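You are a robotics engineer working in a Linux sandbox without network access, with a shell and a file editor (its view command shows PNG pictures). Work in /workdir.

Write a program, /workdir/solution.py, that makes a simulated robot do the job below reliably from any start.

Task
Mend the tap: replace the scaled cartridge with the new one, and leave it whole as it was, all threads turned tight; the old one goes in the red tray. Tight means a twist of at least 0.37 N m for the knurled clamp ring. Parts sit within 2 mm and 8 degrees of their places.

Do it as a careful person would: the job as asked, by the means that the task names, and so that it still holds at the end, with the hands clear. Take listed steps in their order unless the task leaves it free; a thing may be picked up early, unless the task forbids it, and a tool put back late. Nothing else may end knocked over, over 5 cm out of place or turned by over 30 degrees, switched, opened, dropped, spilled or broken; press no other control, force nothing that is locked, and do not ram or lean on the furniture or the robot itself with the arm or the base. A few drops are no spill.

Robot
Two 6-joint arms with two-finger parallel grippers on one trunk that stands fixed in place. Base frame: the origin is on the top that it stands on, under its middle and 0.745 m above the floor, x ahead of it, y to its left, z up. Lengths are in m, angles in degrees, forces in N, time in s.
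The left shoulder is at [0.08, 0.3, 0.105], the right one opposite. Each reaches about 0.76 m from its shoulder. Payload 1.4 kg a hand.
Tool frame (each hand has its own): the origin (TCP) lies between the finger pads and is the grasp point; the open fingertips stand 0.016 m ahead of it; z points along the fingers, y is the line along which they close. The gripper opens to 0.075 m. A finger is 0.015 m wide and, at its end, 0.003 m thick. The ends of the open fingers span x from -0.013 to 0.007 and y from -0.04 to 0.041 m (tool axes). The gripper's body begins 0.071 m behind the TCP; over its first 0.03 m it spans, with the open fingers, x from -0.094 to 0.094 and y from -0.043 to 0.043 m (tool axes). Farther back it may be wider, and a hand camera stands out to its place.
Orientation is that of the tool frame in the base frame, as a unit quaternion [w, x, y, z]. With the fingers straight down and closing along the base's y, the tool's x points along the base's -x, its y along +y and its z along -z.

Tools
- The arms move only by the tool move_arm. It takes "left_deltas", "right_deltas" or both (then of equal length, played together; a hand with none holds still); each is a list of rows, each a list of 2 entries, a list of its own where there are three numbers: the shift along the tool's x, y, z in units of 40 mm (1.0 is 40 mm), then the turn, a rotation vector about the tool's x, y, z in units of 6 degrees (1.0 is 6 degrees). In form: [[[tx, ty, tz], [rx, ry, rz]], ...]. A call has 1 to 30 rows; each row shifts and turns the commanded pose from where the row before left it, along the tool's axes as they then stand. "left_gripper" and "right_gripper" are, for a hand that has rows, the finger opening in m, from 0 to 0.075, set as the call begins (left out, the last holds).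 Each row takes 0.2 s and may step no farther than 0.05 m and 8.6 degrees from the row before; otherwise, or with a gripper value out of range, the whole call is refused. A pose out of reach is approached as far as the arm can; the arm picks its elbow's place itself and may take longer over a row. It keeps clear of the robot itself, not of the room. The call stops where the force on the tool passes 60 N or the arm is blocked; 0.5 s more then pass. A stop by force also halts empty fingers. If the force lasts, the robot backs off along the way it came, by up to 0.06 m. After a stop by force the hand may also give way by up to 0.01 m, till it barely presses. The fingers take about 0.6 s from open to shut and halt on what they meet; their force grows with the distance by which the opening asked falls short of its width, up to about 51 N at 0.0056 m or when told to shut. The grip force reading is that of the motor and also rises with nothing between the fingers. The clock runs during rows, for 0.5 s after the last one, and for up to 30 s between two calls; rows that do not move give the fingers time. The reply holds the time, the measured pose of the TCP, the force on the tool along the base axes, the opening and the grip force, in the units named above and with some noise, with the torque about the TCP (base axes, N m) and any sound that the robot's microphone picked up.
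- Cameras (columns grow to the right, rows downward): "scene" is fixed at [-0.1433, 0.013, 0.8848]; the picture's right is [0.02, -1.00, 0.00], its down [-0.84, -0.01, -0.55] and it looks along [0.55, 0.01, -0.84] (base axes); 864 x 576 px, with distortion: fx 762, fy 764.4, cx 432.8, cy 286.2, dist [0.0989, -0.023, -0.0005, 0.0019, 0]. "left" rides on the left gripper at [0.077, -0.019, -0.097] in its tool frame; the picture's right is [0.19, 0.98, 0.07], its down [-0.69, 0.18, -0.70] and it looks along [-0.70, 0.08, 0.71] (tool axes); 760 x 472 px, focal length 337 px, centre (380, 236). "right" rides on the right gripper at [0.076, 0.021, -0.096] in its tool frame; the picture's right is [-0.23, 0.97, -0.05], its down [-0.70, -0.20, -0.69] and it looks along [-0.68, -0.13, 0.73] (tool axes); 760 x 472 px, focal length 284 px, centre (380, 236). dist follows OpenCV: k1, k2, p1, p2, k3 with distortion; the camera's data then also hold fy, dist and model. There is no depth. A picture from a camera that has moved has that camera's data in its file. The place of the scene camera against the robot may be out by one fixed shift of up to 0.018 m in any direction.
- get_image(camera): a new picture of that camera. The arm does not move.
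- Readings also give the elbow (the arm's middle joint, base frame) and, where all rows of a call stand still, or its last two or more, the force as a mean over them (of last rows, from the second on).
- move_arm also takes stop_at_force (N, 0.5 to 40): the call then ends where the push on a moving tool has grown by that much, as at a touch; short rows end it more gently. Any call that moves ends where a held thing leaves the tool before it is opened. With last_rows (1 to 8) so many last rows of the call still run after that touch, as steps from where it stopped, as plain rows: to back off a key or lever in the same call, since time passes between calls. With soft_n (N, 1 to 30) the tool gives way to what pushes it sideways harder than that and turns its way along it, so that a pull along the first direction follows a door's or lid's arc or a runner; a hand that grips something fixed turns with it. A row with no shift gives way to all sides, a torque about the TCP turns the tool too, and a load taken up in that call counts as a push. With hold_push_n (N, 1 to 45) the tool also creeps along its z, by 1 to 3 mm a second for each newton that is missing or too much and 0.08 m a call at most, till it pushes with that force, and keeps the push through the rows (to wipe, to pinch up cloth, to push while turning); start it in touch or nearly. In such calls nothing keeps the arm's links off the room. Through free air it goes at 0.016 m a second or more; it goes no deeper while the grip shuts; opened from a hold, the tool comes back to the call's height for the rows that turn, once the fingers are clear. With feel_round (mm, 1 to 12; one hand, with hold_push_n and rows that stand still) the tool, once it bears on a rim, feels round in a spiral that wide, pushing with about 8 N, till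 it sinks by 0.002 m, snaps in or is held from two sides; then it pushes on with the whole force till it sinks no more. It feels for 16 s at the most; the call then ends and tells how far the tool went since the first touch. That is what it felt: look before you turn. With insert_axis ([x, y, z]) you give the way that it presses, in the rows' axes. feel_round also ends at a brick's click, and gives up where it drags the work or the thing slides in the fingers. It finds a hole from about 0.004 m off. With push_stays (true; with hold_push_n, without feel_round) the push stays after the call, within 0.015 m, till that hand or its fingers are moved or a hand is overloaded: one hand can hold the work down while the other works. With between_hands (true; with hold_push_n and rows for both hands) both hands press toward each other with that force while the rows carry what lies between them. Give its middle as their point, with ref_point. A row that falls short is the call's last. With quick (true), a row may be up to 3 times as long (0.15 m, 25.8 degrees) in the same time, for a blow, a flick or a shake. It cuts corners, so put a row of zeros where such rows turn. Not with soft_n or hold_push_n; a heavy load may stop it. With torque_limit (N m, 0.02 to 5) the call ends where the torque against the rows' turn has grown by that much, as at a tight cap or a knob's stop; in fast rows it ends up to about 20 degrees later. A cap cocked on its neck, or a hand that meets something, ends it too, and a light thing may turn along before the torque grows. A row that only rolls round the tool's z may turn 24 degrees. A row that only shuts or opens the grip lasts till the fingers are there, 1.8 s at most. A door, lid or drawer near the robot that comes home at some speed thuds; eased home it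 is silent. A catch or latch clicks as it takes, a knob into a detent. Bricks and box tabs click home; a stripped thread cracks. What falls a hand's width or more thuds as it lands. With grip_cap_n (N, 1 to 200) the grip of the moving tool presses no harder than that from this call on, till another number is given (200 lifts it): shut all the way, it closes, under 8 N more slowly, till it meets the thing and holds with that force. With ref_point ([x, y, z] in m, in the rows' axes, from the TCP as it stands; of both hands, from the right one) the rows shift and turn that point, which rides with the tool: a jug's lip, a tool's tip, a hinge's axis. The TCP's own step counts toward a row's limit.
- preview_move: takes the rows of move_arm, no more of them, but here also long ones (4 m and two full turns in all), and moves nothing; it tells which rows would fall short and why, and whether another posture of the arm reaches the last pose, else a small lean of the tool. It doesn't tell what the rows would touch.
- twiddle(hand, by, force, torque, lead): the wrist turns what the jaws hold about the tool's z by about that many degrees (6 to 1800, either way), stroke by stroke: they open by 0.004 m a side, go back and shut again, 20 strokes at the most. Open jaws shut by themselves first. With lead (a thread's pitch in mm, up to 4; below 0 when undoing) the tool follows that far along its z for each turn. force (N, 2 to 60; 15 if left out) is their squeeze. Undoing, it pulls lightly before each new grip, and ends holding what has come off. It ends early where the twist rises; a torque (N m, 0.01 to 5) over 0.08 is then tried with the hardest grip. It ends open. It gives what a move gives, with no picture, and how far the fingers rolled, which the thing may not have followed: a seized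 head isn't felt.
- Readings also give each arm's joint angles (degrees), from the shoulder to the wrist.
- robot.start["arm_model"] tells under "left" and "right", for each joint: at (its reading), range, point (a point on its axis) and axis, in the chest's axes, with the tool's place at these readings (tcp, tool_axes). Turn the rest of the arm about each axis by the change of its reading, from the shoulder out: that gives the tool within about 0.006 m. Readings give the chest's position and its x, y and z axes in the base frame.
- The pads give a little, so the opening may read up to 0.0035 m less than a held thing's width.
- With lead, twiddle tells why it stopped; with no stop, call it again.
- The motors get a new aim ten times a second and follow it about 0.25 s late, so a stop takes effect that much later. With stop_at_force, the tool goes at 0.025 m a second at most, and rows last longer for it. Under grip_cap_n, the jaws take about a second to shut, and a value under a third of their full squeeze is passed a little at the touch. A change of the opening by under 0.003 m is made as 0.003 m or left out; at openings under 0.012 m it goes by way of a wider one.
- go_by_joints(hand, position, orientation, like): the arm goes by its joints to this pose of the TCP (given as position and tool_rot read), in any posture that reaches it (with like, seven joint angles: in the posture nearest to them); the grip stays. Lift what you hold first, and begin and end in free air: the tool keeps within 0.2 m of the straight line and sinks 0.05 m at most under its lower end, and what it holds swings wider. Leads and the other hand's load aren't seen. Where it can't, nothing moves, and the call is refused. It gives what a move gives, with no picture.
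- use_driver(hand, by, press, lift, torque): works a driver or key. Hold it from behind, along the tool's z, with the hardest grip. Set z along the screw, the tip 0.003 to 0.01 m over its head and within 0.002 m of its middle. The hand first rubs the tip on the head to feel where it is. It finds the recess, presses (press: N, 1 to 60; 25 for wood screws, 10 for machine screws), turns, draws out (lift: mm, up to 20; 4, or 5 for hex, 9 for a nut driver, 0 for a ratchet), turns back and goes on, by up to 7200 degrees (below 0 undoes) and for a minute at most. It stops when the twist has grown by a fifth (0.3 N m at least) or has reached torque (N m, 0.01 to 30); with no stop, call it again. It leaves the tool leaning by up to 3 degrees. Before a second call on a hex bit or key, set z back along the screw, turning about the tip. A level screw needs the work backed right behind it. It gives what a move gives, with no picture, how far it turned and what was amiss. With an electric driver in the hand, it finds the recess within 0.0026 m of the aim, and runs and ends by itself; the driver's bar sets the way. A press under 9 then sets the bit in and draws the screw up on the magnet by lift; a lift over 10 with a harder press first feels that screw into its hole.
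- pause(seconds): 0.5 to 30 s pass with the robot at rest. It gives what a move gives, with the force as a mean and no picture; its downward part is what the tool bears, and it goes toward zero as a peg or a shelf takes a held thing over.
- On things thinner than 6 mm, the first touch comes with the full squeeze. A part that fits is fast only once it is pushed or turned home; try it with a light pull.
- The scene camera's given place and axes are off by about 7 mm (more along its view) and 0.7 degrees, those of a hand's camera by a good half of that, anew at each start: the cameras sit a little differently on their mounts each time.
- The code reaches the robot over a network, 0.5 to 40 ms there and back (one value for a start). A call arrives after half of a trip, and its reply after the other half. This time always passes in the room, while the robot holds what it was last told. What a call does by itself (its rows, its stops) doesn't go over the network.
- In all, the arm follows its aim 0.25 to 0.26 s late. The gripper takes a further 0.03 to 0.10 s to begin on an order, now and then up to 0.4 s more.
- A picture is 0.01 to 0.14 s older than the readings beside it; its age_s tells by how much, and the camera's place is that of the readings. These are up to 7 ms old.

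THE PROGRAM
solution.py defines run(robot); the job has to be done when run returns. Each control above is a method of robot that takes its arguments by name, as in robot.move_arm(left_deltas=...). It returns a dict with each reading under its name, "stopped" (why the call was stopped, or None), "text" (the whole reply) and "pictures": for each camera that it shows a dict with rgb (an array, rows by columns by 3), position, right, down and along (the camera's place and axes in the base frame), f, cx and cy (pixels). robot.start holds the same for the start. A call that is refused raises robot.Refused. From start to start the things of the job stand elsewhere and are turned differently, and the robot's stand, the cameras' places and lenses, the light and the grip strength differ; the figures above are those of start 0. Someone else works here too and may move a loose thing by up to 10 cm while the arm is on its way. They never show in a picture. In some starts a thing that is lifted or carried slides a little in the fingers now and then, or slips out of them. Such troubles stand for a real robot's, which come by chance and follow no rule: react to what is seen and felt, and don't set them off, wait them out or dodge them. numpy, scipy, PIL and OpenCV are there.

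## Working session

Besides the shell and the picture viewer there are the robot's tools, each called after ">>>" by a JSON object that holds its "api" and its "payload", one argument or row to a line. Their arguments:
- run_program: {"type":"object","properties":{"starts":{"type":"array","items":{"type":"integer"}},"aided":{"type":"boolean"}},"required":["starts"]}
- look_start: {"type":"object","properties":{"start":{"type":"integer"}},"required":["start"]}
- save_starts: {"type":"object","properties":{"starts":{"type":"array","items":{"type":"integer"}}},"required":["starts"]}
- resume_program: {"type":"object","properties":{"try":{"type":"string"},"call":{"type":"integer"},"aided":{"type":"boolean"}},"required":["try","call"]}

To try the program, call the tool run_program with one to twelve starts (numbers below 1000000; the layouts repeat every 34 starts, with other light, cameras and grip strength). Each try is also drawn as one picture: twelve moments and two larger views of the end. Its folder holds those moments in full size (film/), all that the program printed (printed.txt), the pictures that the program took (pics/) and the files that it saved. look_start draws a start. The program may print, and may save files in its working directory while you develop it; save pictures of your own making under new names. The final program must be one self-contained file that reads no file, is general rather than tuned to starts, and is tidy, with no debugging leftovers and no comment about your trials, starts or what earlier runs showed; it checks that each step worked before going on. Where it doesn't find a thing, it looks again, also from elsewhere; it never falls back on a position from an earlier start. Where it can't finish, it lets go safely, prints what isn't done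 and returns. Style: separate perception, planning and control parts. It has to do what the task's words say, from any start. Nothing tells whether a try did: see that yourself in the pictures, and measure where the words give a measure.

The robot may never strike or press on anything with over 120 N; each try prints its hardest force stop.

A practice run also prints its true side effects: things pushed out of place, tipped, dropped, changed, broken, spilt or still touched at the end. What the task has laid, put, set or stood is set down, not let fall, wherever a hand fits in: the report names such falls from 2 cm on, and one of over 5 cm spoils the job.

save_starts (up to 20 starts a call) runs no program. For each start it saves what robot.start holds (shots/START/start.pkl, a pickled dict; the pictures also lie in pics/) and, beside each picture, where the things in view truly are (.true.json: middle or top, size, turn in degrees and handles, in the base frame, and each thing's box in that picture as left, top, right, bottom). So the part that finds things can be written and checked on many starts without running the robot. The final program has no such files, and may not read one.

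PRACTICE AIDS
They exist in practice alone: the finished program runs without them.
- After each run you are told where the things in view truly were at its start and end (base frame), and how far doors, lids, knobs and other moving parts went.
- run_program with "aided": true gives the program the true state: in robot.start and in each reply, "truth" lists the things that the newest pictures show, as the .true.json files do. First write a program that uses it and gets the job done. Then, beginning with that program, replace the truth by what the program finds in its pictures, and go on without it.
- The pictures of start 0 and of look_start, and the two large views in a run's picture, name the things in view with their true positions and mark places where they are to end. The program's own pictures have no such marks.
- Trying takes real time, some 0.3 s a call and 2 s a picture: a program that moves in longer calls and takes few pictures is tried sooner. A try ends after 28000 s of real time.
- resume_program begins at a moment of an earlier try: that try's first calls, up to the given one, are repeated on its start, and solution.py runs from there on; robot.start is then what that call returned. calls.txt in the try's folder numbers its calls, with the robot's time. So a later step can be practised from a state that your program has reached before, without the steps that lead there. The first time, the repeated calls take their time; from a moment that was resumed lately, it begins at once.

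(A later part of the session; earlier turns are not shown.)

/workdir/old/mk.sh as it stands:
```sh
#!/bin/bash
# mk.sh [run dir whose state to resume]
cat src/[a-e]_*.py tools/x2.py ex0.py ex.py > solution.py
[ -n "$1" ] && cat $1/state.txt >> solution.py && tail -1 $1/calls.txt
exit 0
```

```bash
cd /workdir && cat src/a_geom.py src/d_models.py src/e_arm.py src/f_belief.py
```

```text
"""Mends a basin mixer: takes it apart, swaps the cartridge and puts it together again.

The left hand does the work. The right hand holds the tap down, or watches from the side. Everything is
found by fitting models to the edges in the pictures, and one Kalman filter keeps what is known about the
things, the cameras and the errors of the arms.
"""
import itertools

import cv2
import numpy as np
from scipy import ndimage
from scipy.spatial.transform import Rotation

MM = 0.001
DEG = np.pi / 180
UP = np.array([0.0, 0.0, 1.0])


class Trouble(Exception):
    """A step did not work."""


# ======================================================================================
# Geometry: a pose is a 4 x 4 matrix, in metres and radians
# ======================================================================================

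def rotation(vector):
    return cv2.Rodrigues(np.asarray(vector, float))[0]


def rotation_vector(T):
    return Rotation.from_matrix(T[..., :3, :3]).as_rotvec()


def pose(position=(0, 0, 0), matrix=None):
    result = np.eye(4)
    result[:3, 3] = position
    if matrix is not None:
        result[:3, :3] = matrix
    return result


def shift(x=0.0, y=0.0, z=0.0):
    return pose((x, y, z))


def turn(x=0.0, y=0.0, z=0.0):
    return pose(matrix=rotation((x, y, z)))


def nudge(six):
    """The pose made of a shift (first three numbers) and a rotation vector (last three)."""
    return pose(six[:3], rotation(six[3:6]))


def as_six(T):
    return np.concatenate([T[..., :3, 3], rotation_vector(T)], -1)


def inverse(T):
    return np.linalg.inv(T)


def apply(T, points):
    return np.asarray(points, float) @ T[:3, :3].T + T[:3, 3]


def length(v):
    return np.linalg.norm(v, axis=-1)


def unit(v):
    return v / (np.linalg.norm(v, axis=-1, keepdims=True) + 1e-12)


def skew(v):
    return np.array([[0, -v[2], v[1]], [v[2], 0, -v[0]], [-v[1], v[0], 0]])


def adjoint(T):
    """Turns a small nudge in the frame T into the same nudge in the frame in which T is given."""
    R = T[:3, :3]
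    return np.block([[R, skew(T[:3, 3]) @ R], [np.zeros((3, 3)), R]])


def doubt(shifts, turns, frame=None):
    """The covariance of a nudge, from standard deviations in mm and degrees along the axes of a frame."""
    root = np.diag(np.r_[np.ones(3) * shifts * MM, np.ones(3) * turns * DEG])
    root = root if frame is None else adjoint(frame) @ root
    return root @ root.T


def wrap(angle, period=2 * np.pi):
    return (angle + period / 2) % period - period / 2


def heading(T):
    """How far an upright frame is turned about z."""
    return np.arctan2(T[1, 0] - T[0, 1], T[0, 0] + T[1, 1])


def bearing(v):
    return np.arctan2(v[..., 1], v[..., 0])


def tilt(T):
    return np.arccos(np.clip(T[2, 2], -1, 1))


def swing(start, end):
    """The smallest turn that takes one direction into another."""
    axis = np.cross(start, end)
    return turn(*unit(axis) * np.arctan2(length(axis), np.dot(start, end)))


def blend(A, B, share):
    """The pose that share of the way from A to B."""
    step = rotation_vector(inverse(A) @ B)
    return pose(A[:3, 3] + share * (B[:3, 3] - A[:3, 3]), A[:3, :3] @ rotation(share * step))


def leaning(direction, lean):
    """The tool's orientation with the fingers leaning from straight down toward a direction."""
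    return turn(z=direction) @ turn(y=np.pi - lean)


# ======================================================================================
# Models of the hand and of the things (mm); a thing's origin is the middle of its underside
# ======================================================================================

FINGER = [(-40, -53.0, 7.1, 2.45, 18.7), (-13.1, -28.7, 7.1, 0.85, 7.5),
          (0.5, -16.6, 7.1, 0.05, 5.05), (13.95, -3.8, 6.95, -0.05, 2.8)]
FINGER_ROOT = [(-75, -60, 14, 2, 36), (-40, -54, 8, 2, 20)]
FINGERTIP = shift(1.6 * MM, 0, 14 * MM)
OPEN = 75 * MM


def hand_solids(opening, weight=0.0):
    """The fingers and the gripper's body in the tool frame."""
    half = opening / MM / 2
    counts = [14] * 4 + [10] * 4 + [8] * 4 + [0] * 4 + [3] * 4
    margin = 0.0 if weight else 0.7
    solids = [box((-45, 30), (-70, 70), (-110, -66), weight=0)]
    for side in (-1, 1):
        def sections(table):
            return [(z + margin, x0 - margin, x1 + margin, *sorted((side * (half + y0), side * (half + y1 + margin))))
                    for z, x0, x1, y0, y1 in table]
        solids += [Loft(sections(FINGER), colour="dark", weight=weight, counts=counts),
                   Loft(sections(FINGER_ROOT), weight=0)]
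    return solids


class Model:
    """What a thing looks like.

    Its colour shows within size (mm) of its axis, at about the height level. It looks the same after a turn by
    period (degrees; 0 if it is round), and much the same after a turn by scan_step. bulk is what it fills, and
    roughness tells how far off its solids may be.
    """

    def __init__(self, name, solids, colour, size, level, period, scan_step=9, bulk=None, roughness=1.0):
        self.name, self.solids, self.colour, self.bulk = name, solids, colour, bulk or solids
        self.size, self.level, self.roughness = size * MM, level * MM, roughness
        self.period, self.scan_step = period * DEG, scan_step * DEG


class Tray(Model):
    FLOOR = 4 * MM

    def __init__(self, name, colour, x, y, height):
        outside = Loft([(0, 3 - x, x - 3, 3 - y, y - 3), (height, -x, x, -y, y)], colour=colour, spacing=3.5)
        walls = [box(*spans, (0, height)) for side in (-1, 1)
                 for spans in ((sorted((side * x, side * (x - 5))), (-y, y)),
                               ((-x, x), sorted((side * y, side * (y - 5)))))]
        super().__init__(name, [outside], colour, (x + y) / 2, height / 2, 90 if x == y else 180, 9, walls, 7.0)
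        self.half = np.array([x, y]) * MM


class Part(Model):
    """A part of the tap.

    In the tap it sits at the height seat. It comes free when it has risen by travel, and is above everything
    when it has risen by lift. It is gripped with the fingertips at the height tips, where it is so wide, and with
    the hand turned by one of directions (degrees).
    """

    def __init__(self, *looks, seat, travel, lift, tips, width, directions=range(0, 360, 10)):
        super().__init__(*looks)
        self.seat, self.travel, self.lift, self.tips, self.width = np.array([seat, travel, lift, tips, width]) * MM
        self.directions = np.array(directions) * DEG
        self.hull = np.vstack([apply(solid.frame, solid.hull()) for solid in self.solids])

    def grip(self, direction, lean):
        """The tool's pose in the part's frame."""
        return turn(z=direction) @ shift(5 * MM, 0, self.tips) @ leaning(0, lean) @ inverse(FINGERTIP)


def cartridge(name, colour):
    solids = [Lathe([(0, 0), (17.6, 0), (17.6, 36.1), (12, 36.1), (12, 47.3), (0, 47.9)], colour=colour),
              box((-4.55, 4.55), (-4.55, 4.55), (47.9, 67.6), spacing=1.0),
              box((-3.3, 3.3), (-21.1, -17.2), (22.5, 34), colour=colour, spacing=1.0)]
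    return Part(name, solids, colour, 20, 25, 360, 120, seat=86, travel=34.1, lift=34.1, tips=55.5, width=8.3,
                directions=(0, 90, 180, 270))


PLATE_TOP = 20.4 * MM
THREAD_LENGTH, THREAD_LEAD = 4.5 * MM, 1.5 * MM / (2 * np.pi)

TAP = Model("tap", [box((-65, 65), (-55, 55), (-0.5, 20.4), colour="blue", spacing=2.5),
                    Lathe([(0, 20.4), (30.8, 20.4), (30.8, 22), (28.1, 25), (28.1, 104), (0, 104)]),
                    Lathe([(18.35, 104), (21.1, 104), (21.1, 120.1), (18.35, 120.1)]).smooth_at(0),
                    rod((0, -20, 57.6), (0, -106, 79.1), 10.2),
                    rod((0, -106, 79.1), (0, -118.5, 77.6), 10.2),
                    rod((0, -106, 79), (0, -106.1, 56), 9, weight=0)], "blue", 60, 15, 360)
GREY_TRAY = Tray("grey tray", "blue", 100, 120, 12)
RED_TRAY = Tray("red tray", "red", 65, 65, 28)
OLD_CARTRIDGE = cartridge("old cartridge", None)
NEW_CARTRIDGE = cartridge("new cartridge", "blue")
RING = Part("clamp ring", [Lathe([(21.3, 0), (24.9, 0), (24.9, 16.4), (12.6, 16.4), (12.6, 11.2), (21.3, 11.2)])
                           .smooth_at(0, 5)],
            "brass", 25, 12, 0, seat=110, travel=12.3, lift=44, tips=4.5, width=49)
DOME = Part("dome", [Lathe([(26, 0), (28.05, 0), (28.05, 23.3), (25.2, 28.3), (19, 31.5), (13.2, 33), (13.2, 31),
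                            (26, 24)]).smooth_at(0, 6, 7)],
            None, 28, 20, 0, seat=104, travel=23.4, lift=50, tips=6.5, width=55.4)
LEVER = Part("lever", [Lathe([(0, 0), (19.07, 0), (19.07, 23.4), (0, 23.4)]),
                       Loft([(17, -8.9, 8.9, 17, 21.9), (85.8, -8.9, 8.9, 27.7, 32.5)], turn(x=90 * DEG)),
                       Lathe([(0, 23.4), (8.8, 23.4), (8.8, 32.7), (5.3, 34.7), (0, 34.7)], colour="red")],
             "red", 9, 30, 360, seat=140.5, travel=13.4, lift=13.4, tips=4, width=37,
             directions=(70, 80, 90, 100, 110))


# ======================================================================================
# Kinematics of one arm; joint angles and poses may come in stacks
# ======================================================================================

class Chain:
    """The six joints of an arm, from the model that the robot gives."""

    def __init__(self, start, side):
        model = start["arm_model"][side]
        self.used = [k for k, (low, high) in enumerate(model["range"]) if high > low]
        chest = pose(start["chest position"], np.array(start["chest axes"], float).T)
        self.home = np.array(model["at"])[self.used] * DEG
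        self.low, self.high = np.array(model["range"])[self.used].T * DEG
        self.points = apply(chest, np.array(model["point"])[self.used])
        self.axes = unit(np.array(model["axis"])[self.used] @ chest[:3, :3].T)
        self.tool = chest @ pose(model["tcp"], Rotation.from_matrix(np.array(model["tool_axes"]).T).as_matrix())
        self.foot = self.points[0] * [1, 1, 0]
        self.twists = np.zeros((6, 4, 4))
        for twist, point, axis in zip(self.twists, self.points, self.axes):
            twist[:3] = np.c_[skew(axis), np.cross(point, axis)]

    def links(self, joints):
        """How the base and each link have moved from the posture in which the model is given."""
        angles = np.moveaxis(joints - self.home, -1, 0)[..., None, None]
        frames = [np.eye(4) + 0 * angles[0]]
        for twist, angle in zip(self.twists, angles):
            frames.append(frames[-1] @ (np.eye(4) + np.sin(angle) * twist + (1 - np.cos(angle)) * (twist @ twist)))
        return np.stack(frames, -3)

    def forward(self, joints):
        return self.links(joints)[..., -1, :, :] @ self.tool

    def slopes(self, joints):
        """The tool's pose, and how it shifts and turns along the base axes with each joint."""
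        frames = self.links(joints)
        tool, turns = frames[..., -1, :, :] @ self.tool, frames[..., :6, :3, :3]
        axes = (turns @ self.axes[..., None])[..., 0]
        arms = tool[..., None, :3, 3] - (turns @ self.points[..., None])[..., 0] - frames[..., :6, :3, 3]
        return tool, np.concatenate([np.cross(axes, arms), axes], -1).swapaxes(-1, -2)

    def solve(self, targets, near=None, spare=0.0, strictness=0.15):
        """The joint angles that come nearest to a stack of poses, and by how far each falls short."""
        targets = np.reshape(targets, (-1, 4, 4))
        joints = np.zeros((len(targets), 6)) + ([0, 0.1, 1.8, 0.8, np.pi / 2, 0] if near is None else near)
        if near is None:
            away = bearing(targets[:, :3, 3] - self.foot) - bearing(self.tool[:3, 3] - self.foot)
            joints[:, 0] = self.home[0] + away * self.axes[0, 2]
        weights = np.repeat([1, strictness], 3)
        for _ in range(40):
            tool, slopes = self.slopes(joints)
            error = np.c_[(targets - tool)[:, :3, 3], rotation_vector(targets @ inverse(tool))] * weights
            slopes = slopes * weights[:, None]
            pull = (error[:, None] @ slopes)[:, 0]
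            free = ~np.where(pull > 0, joints >= self.high - spare, joints <= self.low + spare)
            slopes = slopes * free[:, None]
            step = np.linalg.solve(slopes.swapaxes(1, 2) @ slopes + 1e-6 * np.eye(6), (pull * free)[..., None])[..., 0]
            if np.abs(step).max() < 1e-5:
                break
            step /= np.maximum(1, np.abs(step).max(1, keepdims=True) / 0.3)
            joints = np.clip(joints + step, self.low + spare, self.high - spare)
        return joints, length(error)

    def margin(self, joints):
        """How far the nearest joint is from its end."""
        return np.minimum(joints - self.low, self.high - joints).min(-1)


class Bulk:
    """Balls that cover an arm, from the base to the fingers."""

    def __init__(self, chain, camera):
        self.chain, self.camera = chain, camera / MM
        shoulder, elbow, wrist = chain.points[1:4]
        self.trunk = [(0, chain.foot + UP * z, 0.04) for z in (0.03, 0.07)]
        self.trunk += [(2, shoulder + share * (elbow - shoulder), 0.036) for share in (0, 0.17, 0.34, 0.51, 0.7)]
        self.limb = [(3, elbow + share * (wrist - elbow), 0.05 - 0.012 * share) for share in np.linspace(0, 1, 6)]
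        self.limb += [(4, apply(chain.tool, np.array(point) * MM), 0.035) for point in ((-108, 0, -165), (-85, 0, -210))]
        self.first_of_hand = len(self.trunk) + len(self.limb)

    def hand(self, opening):
        """Rows of x, y, z and radius in the tool frame."""
        rows = [(-43, 0, -165, 35), (-43, 0, -120, 35), (*self.camera + (6, 0, -7), 21),
                (*self.camera * (0.45, 0.6, 1.15), 12)]
        for side, half in ((-1, -opening / MM / 2), (1, opening / MM / 2)):
            rows += [(x, side * 27, -88, 19) for x in (-78, -46, -12)]
            rows += [(x, half + side * y, z, r) for x, y, z, r in (
                (0, 17, -62, 16), (-44, 17, -62, 16), (-1, 10, -36, 9), (-42, 10, -36, 9),
                (3, 4, -12, 4), (-24, 4, -12, 4), (2, 1.5, 11, 2))]
        return np.array(rows) * MM

    def balls(self, joints, opening, load=np.zeros((0, 3))):
        """Their middles for each posture, and their radii; load are more points in the tool frame."""
        hand = np.vstack([self.hand(opening), np.c_[load, np.zeros(len(load))]])
        links, points, radii = zip(*self.trunk, *self.limb, *((6, apply(self.chain.tool, b[:3]), b[3]) for b in hand))
        frames = self.chain.links(joints)[..., list(links), :3, :]
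        return (frames @ np.c_[np.array(points), np.ones(len(points))][..., None])[..., 0], np.array(radii)


# ======================================================================================
# Perception, part 2: what is believed about the things, the cameras and the arms
# ======================================================================================

class Estimate:
    """A pose, and how its error (a nudge in its own frame) follows from the errors of the filter's numbers."""

    def __init__(self, T, slopes):
        self.pose, self.slopes = T, slopes

    def __matmul__(self, other):
        return Estimate(self.pose @ other.pose, adjoint(inverse(other.pose)) @ self.slopes + other.slopes)

    def inverse(self):
        return Estimate(inverse(self.pose), -adjoint(self.pose) @ self.slopes)


class Filter:
    """One Kalman filter over the errors of all frames."""

    def __init__(self):
        self.frames, self.covariance = [], np.zeros((0, 0))

    def add(self, frame, covariance):
        slots = slice(len(self.covariance), len(self.covariance) + len(covariance))
        self.covariance = np.pad(self.covariance, (0, len(covariance)))
        self.covariance[slots, slots] = covariance
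        self.frames.append(frame)
        return slots

    def spread(self, estimate):
        return estimate.slopes @ self.covariance @ estimate.slopes.T

    def update(self, estimate, prior, mean, covariance):
        """Takes in a fit of an estimate's nudge that started from the given prior."""
        gain = self.covariance @ estimate.slopes.T @ np.linalg.inv(prior)
        self.covariance = self.covariance - gain @ (prior - covariance) @ gain.T
        self.covariance = (self.covariance + self.covariance.T) / 2
        for frame in self.frames:
            frame.correct((gain @ mean)[frame.slots])


class Frame:
    """An uncertain pose in a parent frame."""

    def __init__(self, filter_, parent, T, covariance):
        self.filter, self.parent, self.pose = filter_, parent, T
        self.slots = filter_.add(self, covariance)

    def own_slopes(self):
        return np.eye(6)

    def estimate(self):
        slopes = np.zeros((6, len(self.filter.covariance)))
        slopes[:, self.slots] = self.own_slopes()
        own = Estimate(self.pose, slopes)
        return self.parent.estimate() @ own if self.parent else own

    def seen_from(self, other):
        return other.estimate().inverse() @ self.estimate()

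    @property
    def place(self):
        """The pose in the base frame."""
        return self.parent.place @ self.pose if self.parent else self.pose

    @property
    def position(self):
        return self.place[:3, 3]

    def within(self, other):
        return inverse(other.place) @ self.place

    def correct(self, change):
        self.pose = self.pose @ nudge(change)

    def loosen(self, covariance):
        self.filter.covariance[self.slots, self.slots] += covariance

    def attach(self, parent, T, covariance, inherited=(0, 0, 0, 0, 0, 0)):
        """Puts the frame at T in a new parent; the marked parts of its error stay what they were."""
        change = np.eye(len(self.filter.covariance))
        change[self.slots] = self.seen_from(parent).slopes * np.array(inherited)[:, None]
        self.filter.covariance = change @ self.filter.covariance @ change.T
        self.parent, self.pose = parent, T
        self.loosen(covariance)


class Hand(Frame):
    """Where a tool truly is. Each joint is off its reading by a steady offset and by play that changes."""
    OFFSET, PLAY = 1.8 * DEG, 0.35 * DEG

    def __init__(self, filter_, start, side):
        super().__init__(filter_, None, None, np.diag(np.repeat([self.OFFSET, self.PLAY], 6) ** 2))
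        self.side, self.chain, self.errors = side, Chain(start, side), np.zeros(12)
        self.joints = self.chain.home
        self.read(start)
        mount = inverse(self.chain.forward(self.joints)) @ Picture(start["pictures"][side]).given
        self.camera, self.given_mount = Frame(filter_, self, mount, doubt((2.5, 2.5, 4), 0.35)), mount
        self.bulk = Bulk(self.chain, mount[:3, 3])

    @property
    def offsets(self):
        return self.errors[:6] + self.errors[6:]

    def read(self, reply):
        w, x, y, z = reply[self.side + "_tool_rot"]
        self.opening = reply[self.side + "_gripper_width"]
        self.note(pose(reply[self.side + "_position"], Rotation.from_quat([x, y, z, w]).as_matrix()),
                  np.array(reply[self.side + "_joint angles"])[self.chain.used] * DEG)

    def note(self, tool, angles):
        """Takes in a new reading of the tool's pose. The farther a joint has gone, the less is known of its play."""
        joints = self.chain.solve(tool, angles, -10 * DEG)[0][0]
        travel = np.abs(joints - self.joints)
        keep = np.ones(len(self.filter.covariance))
        keep[self.slots][6:] = np.exp(-np.minimum(travel / (10 * DEG), 0.03) - travel / (25 * DEG)
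                                      - travel.max() / (80 * DEG))
        self.filter.covariance *= np.outer(keep, keep)
        self.filter.covariance += np.diag((1 - keep ** 2) * self.PLAY ** 2)
        self.joints = joints
        self.correct(self.errors * (keep[self.slots] - 1))

    def correct(self, change):
        self.errors = self.errors + change
        self.pose = self.chain.forward(self.joints + self.offsets)

    def own_slopes(self):
        slopes = np.kron(np.eye(2), self.pose[:3, :3].T) @ self.chain.slopes(self.joints + self.offsets)[1]
        return np.c_[slopes, slopes]

    def readings_for(self, targets, near=None):
        """The joint readings at which the tool is truly at each target, and by how far it falls short."""
        joints, short = self.chain.solve(targets, near, -6 * DEG)
        return joints - self.offsets, short

    def balls(self, joints=None, opening=None, **load):
        joints = self.joints if joints is None else joints
        return self.bulk.balls(joints + self.offsets, self.opening if opening is None else opening, **load)


class Thing(Frame):
    """A thing of the job. It has no parent while it is not known where it is."""

    def __init__(self, filter_, model):
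        super().__init__(filter_, None, np.eye(4), doubt(1, 1))
        self.model, self.name, self.seated = model, model.name, False

    def attach(self, *arguments, **options):
        super().attach(*arguments, **options)
        self.seated = False

    def lose(self):
        self.parent, self.pose, self.seated = None, self.place, False


class World:
    """All frames that the job needs."""

    def __init__(self, start):
        self.filter = Filter()
        self.table = Frame(self.filter, None, np.eye(4), doubt((0, 0, 7), 0))
        self.hands = self.left, self.right = [Hand(self.filter, start, side) for side in ("left", "right")]
        scene = Frame(self.filter, None, Picture(start["pictures"]["scene"]).given, doubt((9, 9, 14), 0.6))
        self.cameras = {"scene": scene, "left": self.left.camera, "right": self.right.camera}
        self.things = [Thing(self.filter, model) for model in (
            TAP, GREY_TRAY, RED_TRAY, OLD_CARTRIDGE, NEW_CARTRIDGE, RING, DOME, LEVER)]
        self.tap, self.grey_tray, self.red_tray, self.old, self.new, self.ring, self.dome, self.lever = self.things
        for part in (self.old, self.ring, self.dome, self.lever):
            self.seat(part)

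    def seat(self, part):
        part.attach(self.tap, shift(z=part.model.seat), doubt(0.1, 0.1))
        part.seated = True

    def known(self, frame):
        return frame in (self.table, *self.hands) or (frame is not None and self.known(frame.parent))

    def held_by(self, hand):
        return next((thing for thing in self.things if thing.parent is hand), None)

    def members(self, thing):
        """A thing and the parts that are seated in it."""
        return [thing] + [part for part in self.things if part.seated and part.parent is thing]

    def inside(self, tray, positions):
        """How far positions lie within the outline of a tray."""
        return (tray.model.half - np.abs(apply(inverse(tray.place), positions)[..., :2])).min(-1)

    def floor(self, positions):
        """The height of what a thing would stand on at each position."""
        height = np.zeros(np.shape(positions)[:-1])
        for tray in filter(self.known, (self.grey_tray, self.red_tray)):
            height = np.where(self.inside(tray, positions) > 0, Tray.FLOOR, height)
        return height + self.table.position[2]

    def stand(self, thing, place, covariance, **options):
        """Notes that a thing rests on the table or in a tray, at a pose in the base frame."""
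        thing.attach(self.table, inverse(self.table.place) @ place, covariance, **options)
```

```bash
cd /workdir && cat src/g_eyes.py tools/debug.py mk.sh tools/s.sh tools/ed.py
```

```text
# ======================================================================================
# Perception, part 3: following and finding things in one picture
# ======================================================================================

class View:
    """One picture, read with the help of what is believed, and adding to it."""
    ENOUGH_POINTS = 40

    def __init__(self, world, name, data):
        self.world, self.camera, self.picture = world, world.cameras[name], Picture(data)
        hand = self.camera.parent
        if hand:
            hand.note(self.picture.given @ inverse(hand.given_mount), hand.joints)

    def shape(self, thing):
        """The solids of a thing and of its seated parts, with their poses in its frame."""
        return [(solid, member.within(thing)) for member in self.world.members(thing) for solid in member.model.solids]

    def screens(self, thing, T):
        """The solids that may hide a thing which is at T in the camera frame."""
        from_base, members = inverse(self.camera.place), self.world.members(thing)
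        screens = [(solid, from_base @ other.place) for other in self.world.things
                   if other not in members and self.world.known(other) for solid in other.model.bulk]
        for hand in self.world.hands:
            screens += [(solid, from_base @ hand.place) for solid in hand_solids(hand.opening)]
            balls = list(zip(*hand.balls()))
            balls = balls[:len(hand.bulk.trunk)] if hand.camera is self.camera else balls
            screens += [(Ball(middle, radius), from_base) for middle, radius in balls if radius > 10 * MM]

        def cone(solid, place):
            middle = apply(place @ solid.frame, solid.centre)
            return unit(middle), np.arcsin(min(solid.radius / length(middle), 1))

        rays, widths = map(np.array, zip(*(cone(solid, T @ own) for solid, own in self.shape(thing))))
        return [screen for screen, (ray, width) in ((screen, cone(*screen)) for screen in screens)
                if (np.arccos(np.clip(rays @ ray, -1, 1)) < widths + width + 0.05).any()]

    def scene(self, thing, T):
        shape, screens = self.shape(thing), self.screens(thing, T)
        return Scene(self.picture, lambda numbers: [(solid, T @ nudge(numbers) @ own) for solid, own in shape], screens)

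    def prior(self, thing, seen):
        """The doubt about where a thing is seen, with what the model and the lens may be off by."""
        distance, roughness = length(seen.pose[:3, 3]) / MM, thing.model.roughness
        along_ray = swing(UP, inverse(seen.pose)[:3, 3])
        return self.world.filter.spread(seen) + doubt(np.array([0.0007, 0.0007, 0.004]) * distance * roughness,
                                                      (0.15 + 0.1 * distance / (thing.model.size / MM + 30)) * roughness,
                                                      along_ray)

    def check_mount(self):
        """Finds how a hand's camera sits, from the fingers in its picture."""
        seen = self.camera.parent.seen_from(self.camera)
        solids, prior = hand_solids(self.camera.parent.opening, 1.0), self.world.filter.spread(seen) + doubt(0.15, 0.1)
        fit = best_fit(Scene(self.picture, lambda numbers: [(s, seen.pose @ nudge(numbers)) for s in solids]), prior)
        if fit.support > 0.25:
            self.world.filter.update(seen, prior, fit.numbers, fit.covariance)

    def upset(self, thing):
        """How a thing may have been moved unseen: by a slide in the fingers, or by a push on the table."""
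        if thing.parent in self.world.hands:
            return doubt((3, 0.3, 4), (1, 7, 1.5), inverse(thing.pose))
        if thing.parent is self.world.tap:
            return doubt((1, 1, 4), 3)
        return doubt((9, 9, 2), (1, 1, 7), pose(matrix=thing.place[:3, :3].T))

    def follow(self, thing, needed=0.28):
        """Refines a thing's pose. Tells whether it is there, or None if too little of it would show."""
        seen = thing.seen_from(self.camera)
        scene, prior, upset = self.scene(thing, seen.pose), self.prior(thing, seen), self.upset(thing)
        if len(scene.outline(np.zeros(6)).index) < self.ENOUGH_POINTS:
            return None
        fit, moved = best_fit(scene, prior, 2), best_fit(scene, prior + upset)
        was_moved = moved.merit > 1.15 * fit.merit + 4 and moved.support > 1.1 * fit.support
        if was_moved:
            fit, prior = moved, prior + upset
        if fit.support < needed:
            return False
        if was_moved:
            thing.loosen(upset)
        self.world.filter.update(seen, prior, fit.numbers, fit.covariance)
        return True

    def hints(self, thing, near, radius, count=4):
        """Positions on the table where the picture has a patch of the thing's colour, or of many edges."""
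        model, cell = thing.model, 4 * MM
        x, y = np.meshgrid(np.arange(0.0, 0.72, cell), np.arange(-0.5, 0.76, cell), indexing="ij")
        grid = np.dstack([x, y, 0 * x + self.world.table.position[2]])
        points = apply(inverse(self.camera.place), grid + UP * model.level)
        pixels = self.picture.project(points)
        shown = (self.picture.shows(pixels) & (points[..., 2] > 0.03)).astype(np.float32)
        if model.colour:
            value = tint(self.picture.sample(pixels), model.colour).astype(np.float32)
        else:
            value = length(self.picture.sample(pixels, self.picture.field(None, 1.5)))

        def mean(radius):
            total, weight = (cv2.GaussianBlur(image, (0, 0), radius / cell) for image in (value * shown, shown))
            return total / (weight + 1e-3)

        contrast = (mean(0.55 * model.size) - mean(model.size + 0.04)) * shown
        peaks = (contrast == ndimage.maximum_filter(contrast, int(1.5 * model.size / cell) + 3)) & (contrast > 0.02)
        peaks &= length((grid - near)[..., :2]) < radius
        return grid[peaks][np.argsort(-contrast[peaks])[:count]]

    def scan(self, thing, hint):
        """The poses around a hint at which the thing's outline lies best on edges, with their scores."""
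        model, from_base = thing.model, inverse(self.camera.place)
        hint = hint * [1, 1, 0] + UP * (self.world.floor(hint) if isinstance(model, Part) else hint[2])
        pixel = length(apply(from_base, hint)) / self.picture.focal[0]
        span = 0.7 * model.size + 8 * MM
        steps = np.linspace(-span, span, int(np.clip(span / pixel / 1.4, 7, 25)))
        blur = max(2.0, round((steps[1] - steps[0]) / pixel * 0.7))
        moves = np.array([(x, y, 0) for x in steps for y in steps])
        found = []
        screens = self.screens(thing, from_base @ pose(hint))
        for angle in np.arange(0, max(model.period, 1e-6), model.scan_step):
            T = from_base @ pose(hint) @ turn(z=angle)
            outline = Outline(self.picture, [(solid, T @ own) for solid, own in self.shape(thing)], screens)
            chosen = np.arange(len(outline.index))[::len(outline.index) // 130 + 1]
            if len(outline.index) >= self.ENOUGH_POINTS:
                points = outline.points[chosen] + (moves @ from_base[:3, :3].T)[:, None]
                scores = outline.rough_score(self.picture.project(points), chosen, blur) * blur / (len(chosen) + 20)
                found.append((scores.max(), pose(hint + moves[scores.argmax()]) @ turn(z=angle)))
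        return sorted(found, key=lambda item: -item[0])[:2]

    def search(self, thing, near, radius):
        """Looks for a thing around a position. Gives how sure the best find is, and its pose in the base frame."""
        guesses = sorted((guess for hint in self.hints(thing, near, radius) for guess in self.scan(thing, hint)),
                         key=lambda item: -item[0])[:4]
        before, best = thing.pose, (0.0, None)
        for _, guess in guesses:
            self.world.stand(thing, guess, doubt((4, 4, 1.5), (0.3, 0.3, 6)))
            seen = thing.seen_from(self.camera)
            prior = self.prior(thing, seen)
            prior = np.linalg.inv(np.linalg.inv(prior) + np.linalg.inv(
                doubt((4, 4, 40), 10, swing(UP, inverse(seen.pose)[:3, 3]))))
            scene = self.scene(thing, seen.pose)
            fit = best_fit(scene, prior, 2)
            whole = sum(len(rows) for rows in edge_rows(scene.solids(fit.numbers))) * 0.25
            sureness = fit.support * min(1, fit.count / whole) ** 0.5
            if sureness > best[0]:
                best = (sureness, guess @ turn(z=fit.numbers[5]))
        thing.parent, thing.pose = None, before
        return best

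    def key_scores(self, part, headings):
        """How well the picture bears out each heading of a standing cartridge, by its stem and its lug."""
        T = part.within(self.camera)
        body, *marks = part.model.solids
        screens, scores = self.screens(part, T) + [(body, T)], []
        for angle in headings - heading(part.place):
            outline = Outline(self.picture, [(solid, T @ turn(z=angle)) for solid in marks], screens)
            if not len(outline.index):
                return np.zeros(len(headings))
            outline.search(3)
            agreement = np.minimum((outline.score * np.exp(-0.5 * (outline.found / 1.3) ** 2)).max(1), 1)
            scores.append(np.sum(agreement - 0.25))
        return np.array(scores)
import pickle, time, traceback, base64, zlib, functools
class D:
    calls=0; clock=0; depth=0; out=None; truth=None; job=None; looks=None; cpu=0; fits=[]
def say(*a):
    D.out.write('%4d %5.0f '%(D.calls,D.clock)+'  '*D.depth+' '.join(str(x) for x in a)+'\n'); D.out.flush()
class Proxy:
    def __init__(s,robot,start): s.r=robot; s.Refused=robot.Refused; s.start=start
    def __getattr__(s,name):
        def call(**k):
            D.calls+=1
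            try: r=getattr(s.r,name)(**k)
            except s.r.Refused as e:
                say('!! REFUSED',name,str(e)[:200]); raise
            D.clock=r.get('clock',D.clock)
            if r.get('truth'): D.truth=r['truth']
            if name=='get_image':
                c=k['camera']; p=dict(r['pictures'][c]); p['png']=cv2.imencode('.png',np.asarray(p.pop('rgb'),np.uint8))[1]
                pickle.dump(dict(call=D.calls,cam=c,pic=p,state=snapshot(D.job.world),truth=r.get('truth')),D.looks); D.looks.flush()
            else:
                side=k.get('hand') or ('left' if 'left_deltas' in k else 'right')
                odd=[l for l in r['text'].split('\n') if l.strip() and not l.startswith(('clock','left','right','chest'))]
                say('.',name[:4],side[0],len(k.get(side+'_deltas',[])),{a:b for a,b in k.items() if a not in ('hand','position','orientation','like') and 'deltas' not in a} or '',
                    f1(np.array(r[side+'_position'])*1000),'w%.1f'%(r[side+'_gripper_width']*1000),'g%.0f'%r[side+'_finger_force'],'F',f1(r[side+'_wrist_force'],0),'Tz%.2f'%r[side+'_wrist_torque'][2],
                    ('!! '+str(r['stopped'])) if r['stopped'] else '',('## '+' | '.join(odd)[:250]) if odd else '')
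            return r
        return call
def nm(a):
    return getattr(a,'name',None) or getattr(a,'side',None) or getattr(a,'__name__',None) or ('%.4g'%a if isinstance(a,(int,float)) else a if isinstance(a,str) else '_')
def dump():
    j=D.job
    pickle.dump(dict(world=snapshot(j.world),start=D.start,arms=[{k:v for k,v in vars(a).items() if isinstance(v,(np.ndarray,float,int,bool))} for a in j.arms],
       job={k:v for k,v in vars(j).items() if isinstance(v,(str,float,int,bool,type(None),np.ndarray,set))},calls=D.calls),open('state_%d.pkl'%D.calls,'wb'))
def traced(cls,name):
    f=getattr(cls,name)
    @functools.wraps(f)
    def g(self,*a,**k):
        if name in ('attempt','screw_on_ring','line_up','start_on','tighten_ring','fetch'): dump()
        say('>'+name,*[nm(x) for x in a]); D.depth+=1
        try: return f(self,*a,**k)
        except Trouble as e:
            if not getattr(e,'said',0): say('!! TROUBLE',type(e).__name__,e); e.said=1
            raise
        finally: D.depth-=1
    setattr(cls,name,g)
for c_ in Job.__mro__[:-1]:
    for n_,f_ in list(vars(c_).items()):
        if callable(f_) and not n_.startswith('_') and n_ not in ('view','look','rise_of','over_seat','ring_grip','ring_arc','steps','travel','look_from_both_sides','direction_of_hand'): traced(c_,n_)
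_best_fit=best_fit
def best_fit(*a,**k):
    f=_best_fit(*a,**k); D.fits=D.fits[-3:]+[f]; return f
_follow=View.follow
def follow(self,thing,*a,**k):
    w=self.world; D.fits=[]; cam=[n for n,c in w.cameras.items() if c is self.camera][0]; before=thing.within(self.camera)
    r=_follow(self,thing,*a,**k); extra=''
    if thing.parent in w.hands: extra+=' held'+six(thing.pose@turn(z=bearing(-inverse(thing.pose)[:3,0]))@turn(y=np.pi))
    if thing is not w.tap and w.known(w.tap) and length(thing.within(w.tap)[:2,3])<0.02:
        extra+=' ontap'+six(shift(z=-thing.model.seat)@thing.within(w.tap)@turn(z=0 if thing.model.period else -heading(thing.within(w.tap))))
        A,B=true_place(D.truth,'tap'),true_place(D.truth,thing.name)
        if A is not None and B is not None: extra+=' TRUE'+six(shift(z=-thing.model.seat)@inverse(A)@B,0)
    else:
        B=true_place(D.truth,thing.name)
        if B is not None and thing.parent not in w.hands: extra+=' err'+f1(np.r_[(thing.position-B[:3,3])*1000,wrap(heading(thing.place)-heading(B),thing.model.period or 1e-9)/DEG],0)
    say('see',cam[0],thing.name,r,'/'.join('%.2f'%f.support for f in D.fits),'n%d'%(D.fits[0].count if D.fits else 0),'d'+six(inverse(before)@thing.within(self.camera)),extra); return r
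View.follow=follow
_search=View.search
def search(self,thing,*a,**k):
    r=_search(self,thing,*a,**k); say('search',[n for n,c in self.world.cameras.items() if c is self.camera][0],thing.name,'%.2f'%r[0],six(r[1],0) if r[1] is not None else ''); return r
View.search=search
_key=View.key_scores
def key_scores(self,part,h):
    s=_key(self,part,h); b=h[np.argmax(s)]; B=true_place(D.truth,part.name)
    say('key %.0f'%(b/DEG),'%.1f'%s.max(),'next %.1f'%s[np.abs(wrap(h-b))>25*DEG].max(),'true %.0f'%(heading(B)/DEG%360) if B is not None else ''); return s
View.key_scores=key_scores
_bear=Arm.bear
def bear(self,way,*a,**k):
    try: return _bear(self,way,*a,**k)
    finally:
        w=self.world; h=w.held_by(self.hand)
        say('  bear',{x:round(float(y),2) for x,y in k.items() if x in ('up','twist')},'miss',six(pose(matrix=self.hand.place[:3,:3])@inverse(self.chain.forward(way[-1]))@self.chain.forward(self.hand.joints)@pose(matrix=self.hand.place[:3,:3].T)),
            ('ontap'+six(shift(z=-h.model.seat)@h.within(w.tap)@turn(z=0 if h.model.period else -heading(h.within(w.tap))))) if h and length(h.within(w.tap)[:2,3])<0.02 else '')
Arm.bear=bear
_send=Arm.send
def send(self,aims,*a,**k):
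    rec=dict(side=self.side,aim0=self.aim.copy(),q0=self.hand.joints.copy(),aims=np.array(aims),by=[f.name for f in traceback.extract_stack()[-9:-1] if f.name!='g'],held=nm(self.world.held_by(self.hand) or ''),sag=self.sag.copy())
    try: return _send(self,aims,*a,**k)
    finally: pickle.dump(dict(rec,q=self.hand.joints.copy(),call=D.calls,F=self.reply[self.side+'_wrist_force'],T=self.reply[self.side+'_wrist_torque']),D.moves); D.moves.flush()
Arm.send=send
_init=Job.__init__
def init(self,robot):
    _init(self,robot); D.job=self
    if RESUME:
        restore(self.world,RESUME['world']); vars(self).update(RESUME['job'])
        for a,d in zip(self.arms,RESUME['arms']): vars(a).update(d); a.take(robot.r.start)
Job.__init__=init
_steps=Job.steps
def steps(self):
    s=_steps(self)
    return (eval(FIRST,globals(),dict(j=self,w=self.world)) if FIRST else [])+s[SKIP:LAST]
Job.steps=steps
RNG=np.random.default_rng(1)
def TEST_OFFSET():
    a=RNG.uniform(0,7); say('test offset',round(a/DEG)); return shift(2*MM*np.cos(a),2*MM*np.sin(a))
_run=run
def run(robot):
    global RESUME
    RESUME=pickle.loads(zlib.decompress(base64.b64decode(RESUME))) if isinstance(RESUME,str) else RESUME
    D.out=open('say.txt','w'); D.looks=open('looks.pkl','wb'); D.moves=open('moves.pkl','wb'); D.calls=RESUME['calls'] if RESUME else 0; D.truth=robot.start.get('truth')
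    start=RESUME['start'] if RESUME else robot.start
    D.start=dict(start,pictures={c:dict(p,rgb=np.zeros((4,4,3),np.uint8)) for c,p in start['pictures'].items()})
    pickle.dump(start,D.looks); t0=time.process_time()
    try: _run(Proxy(robot,start))
    except Exception: say('!! CRASH',traceback.format_exc()); print(traceback.format_exc()[-500:])
    dump(); say('END cpu %.0f'%(time.process_time()-t0))
#!/bin/bash
# mk.sh            debug build      | mk.sh final
# mk.sh STATE.pkl SKIP [LAST] [FIRST-expr]   resume build
cd /workdir
if [ "$1" = final ]; then cat src/[a-j]_*.py > solution.py; python3 -m py_compile solution.py; exit; fi
cat src/[a-j]_*.py tools/snap.py tools/debug.py > solution.py
python3 - "$@" <<'P' >> solution.py
import sys,base64,zlib
a=sys.argv[1:]+['']*4
print('RESUME=%r'%(base64.b64encode(zlib.compress(open(a[0],'rb').read())).decode() if a[0] else None))
print('SKIP=%s; LAST=%s; FIRST=%r'%(a[1] or 0,a[2] or None,a[3]))
P
python3 -m py_compile solution.py
#!/bin/bash
# s.sh RUN FROM TO [grep]
awk -v a=${2:-0} -v b=${3:-99999} '$1>=a && $1<=b' /workdir/runs/$1/say.txt | grep -E -- "${4:-.}" | sed -E "s/ +/ /g; s/\{'grip_cap_n': 200, /{/; s/'(left|right)_gripper': ([0-9.]{1,5})[0-9]*/\2/; s/^ ?([0-9]+) [0-9]+ /\1 /; s/-0\.0 /0 /g; s/ 0\.0 / 0 /g; s/\. move //; s/ True / /" | cut -c1-${W:-170}
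def ed(f,*pairs):
    p='/workdir/'+(f if '/' in f else __import__('glob').glob('src/'+f+'_*.py',root_dir='/workdir')[0]); s=open(p).read()
    for a,b in zip(pairs[::2],pairs[1::2]):
        if s.count(a)!=1: print('EDIT FAILED',f,s.count(a),repr(a[:90])); continue
        s=s.replace(a,b)
    open(p,'w').write(s)
def method(f,name,new):
    """replace (or delete) a def by name"""
    import re,glob
    p=glob.glob('/workdir/src/'+f+'_*.py')[0]; s=open(p).read()
    m=list(re.finditer(r'^( *)def '+name+r'\(',s,re.M))
    if len(m)!=1: print('METHOD FAILED',name,len(m)); return
    m=m[0]; n=len(m.group(1)); e=re.search(r'\n\n+(?= {0,%d}\S)'%n,s[m.start():])
    end=m.start()+e.start()+1 if e else len(s)
    new=new.strip('\n')
    open(p,'w').write(s[:m.start()]+new+'\n'+s[end:] if new else s[:m.start()].rstrip('\n')+'\n'+s[end:])
```

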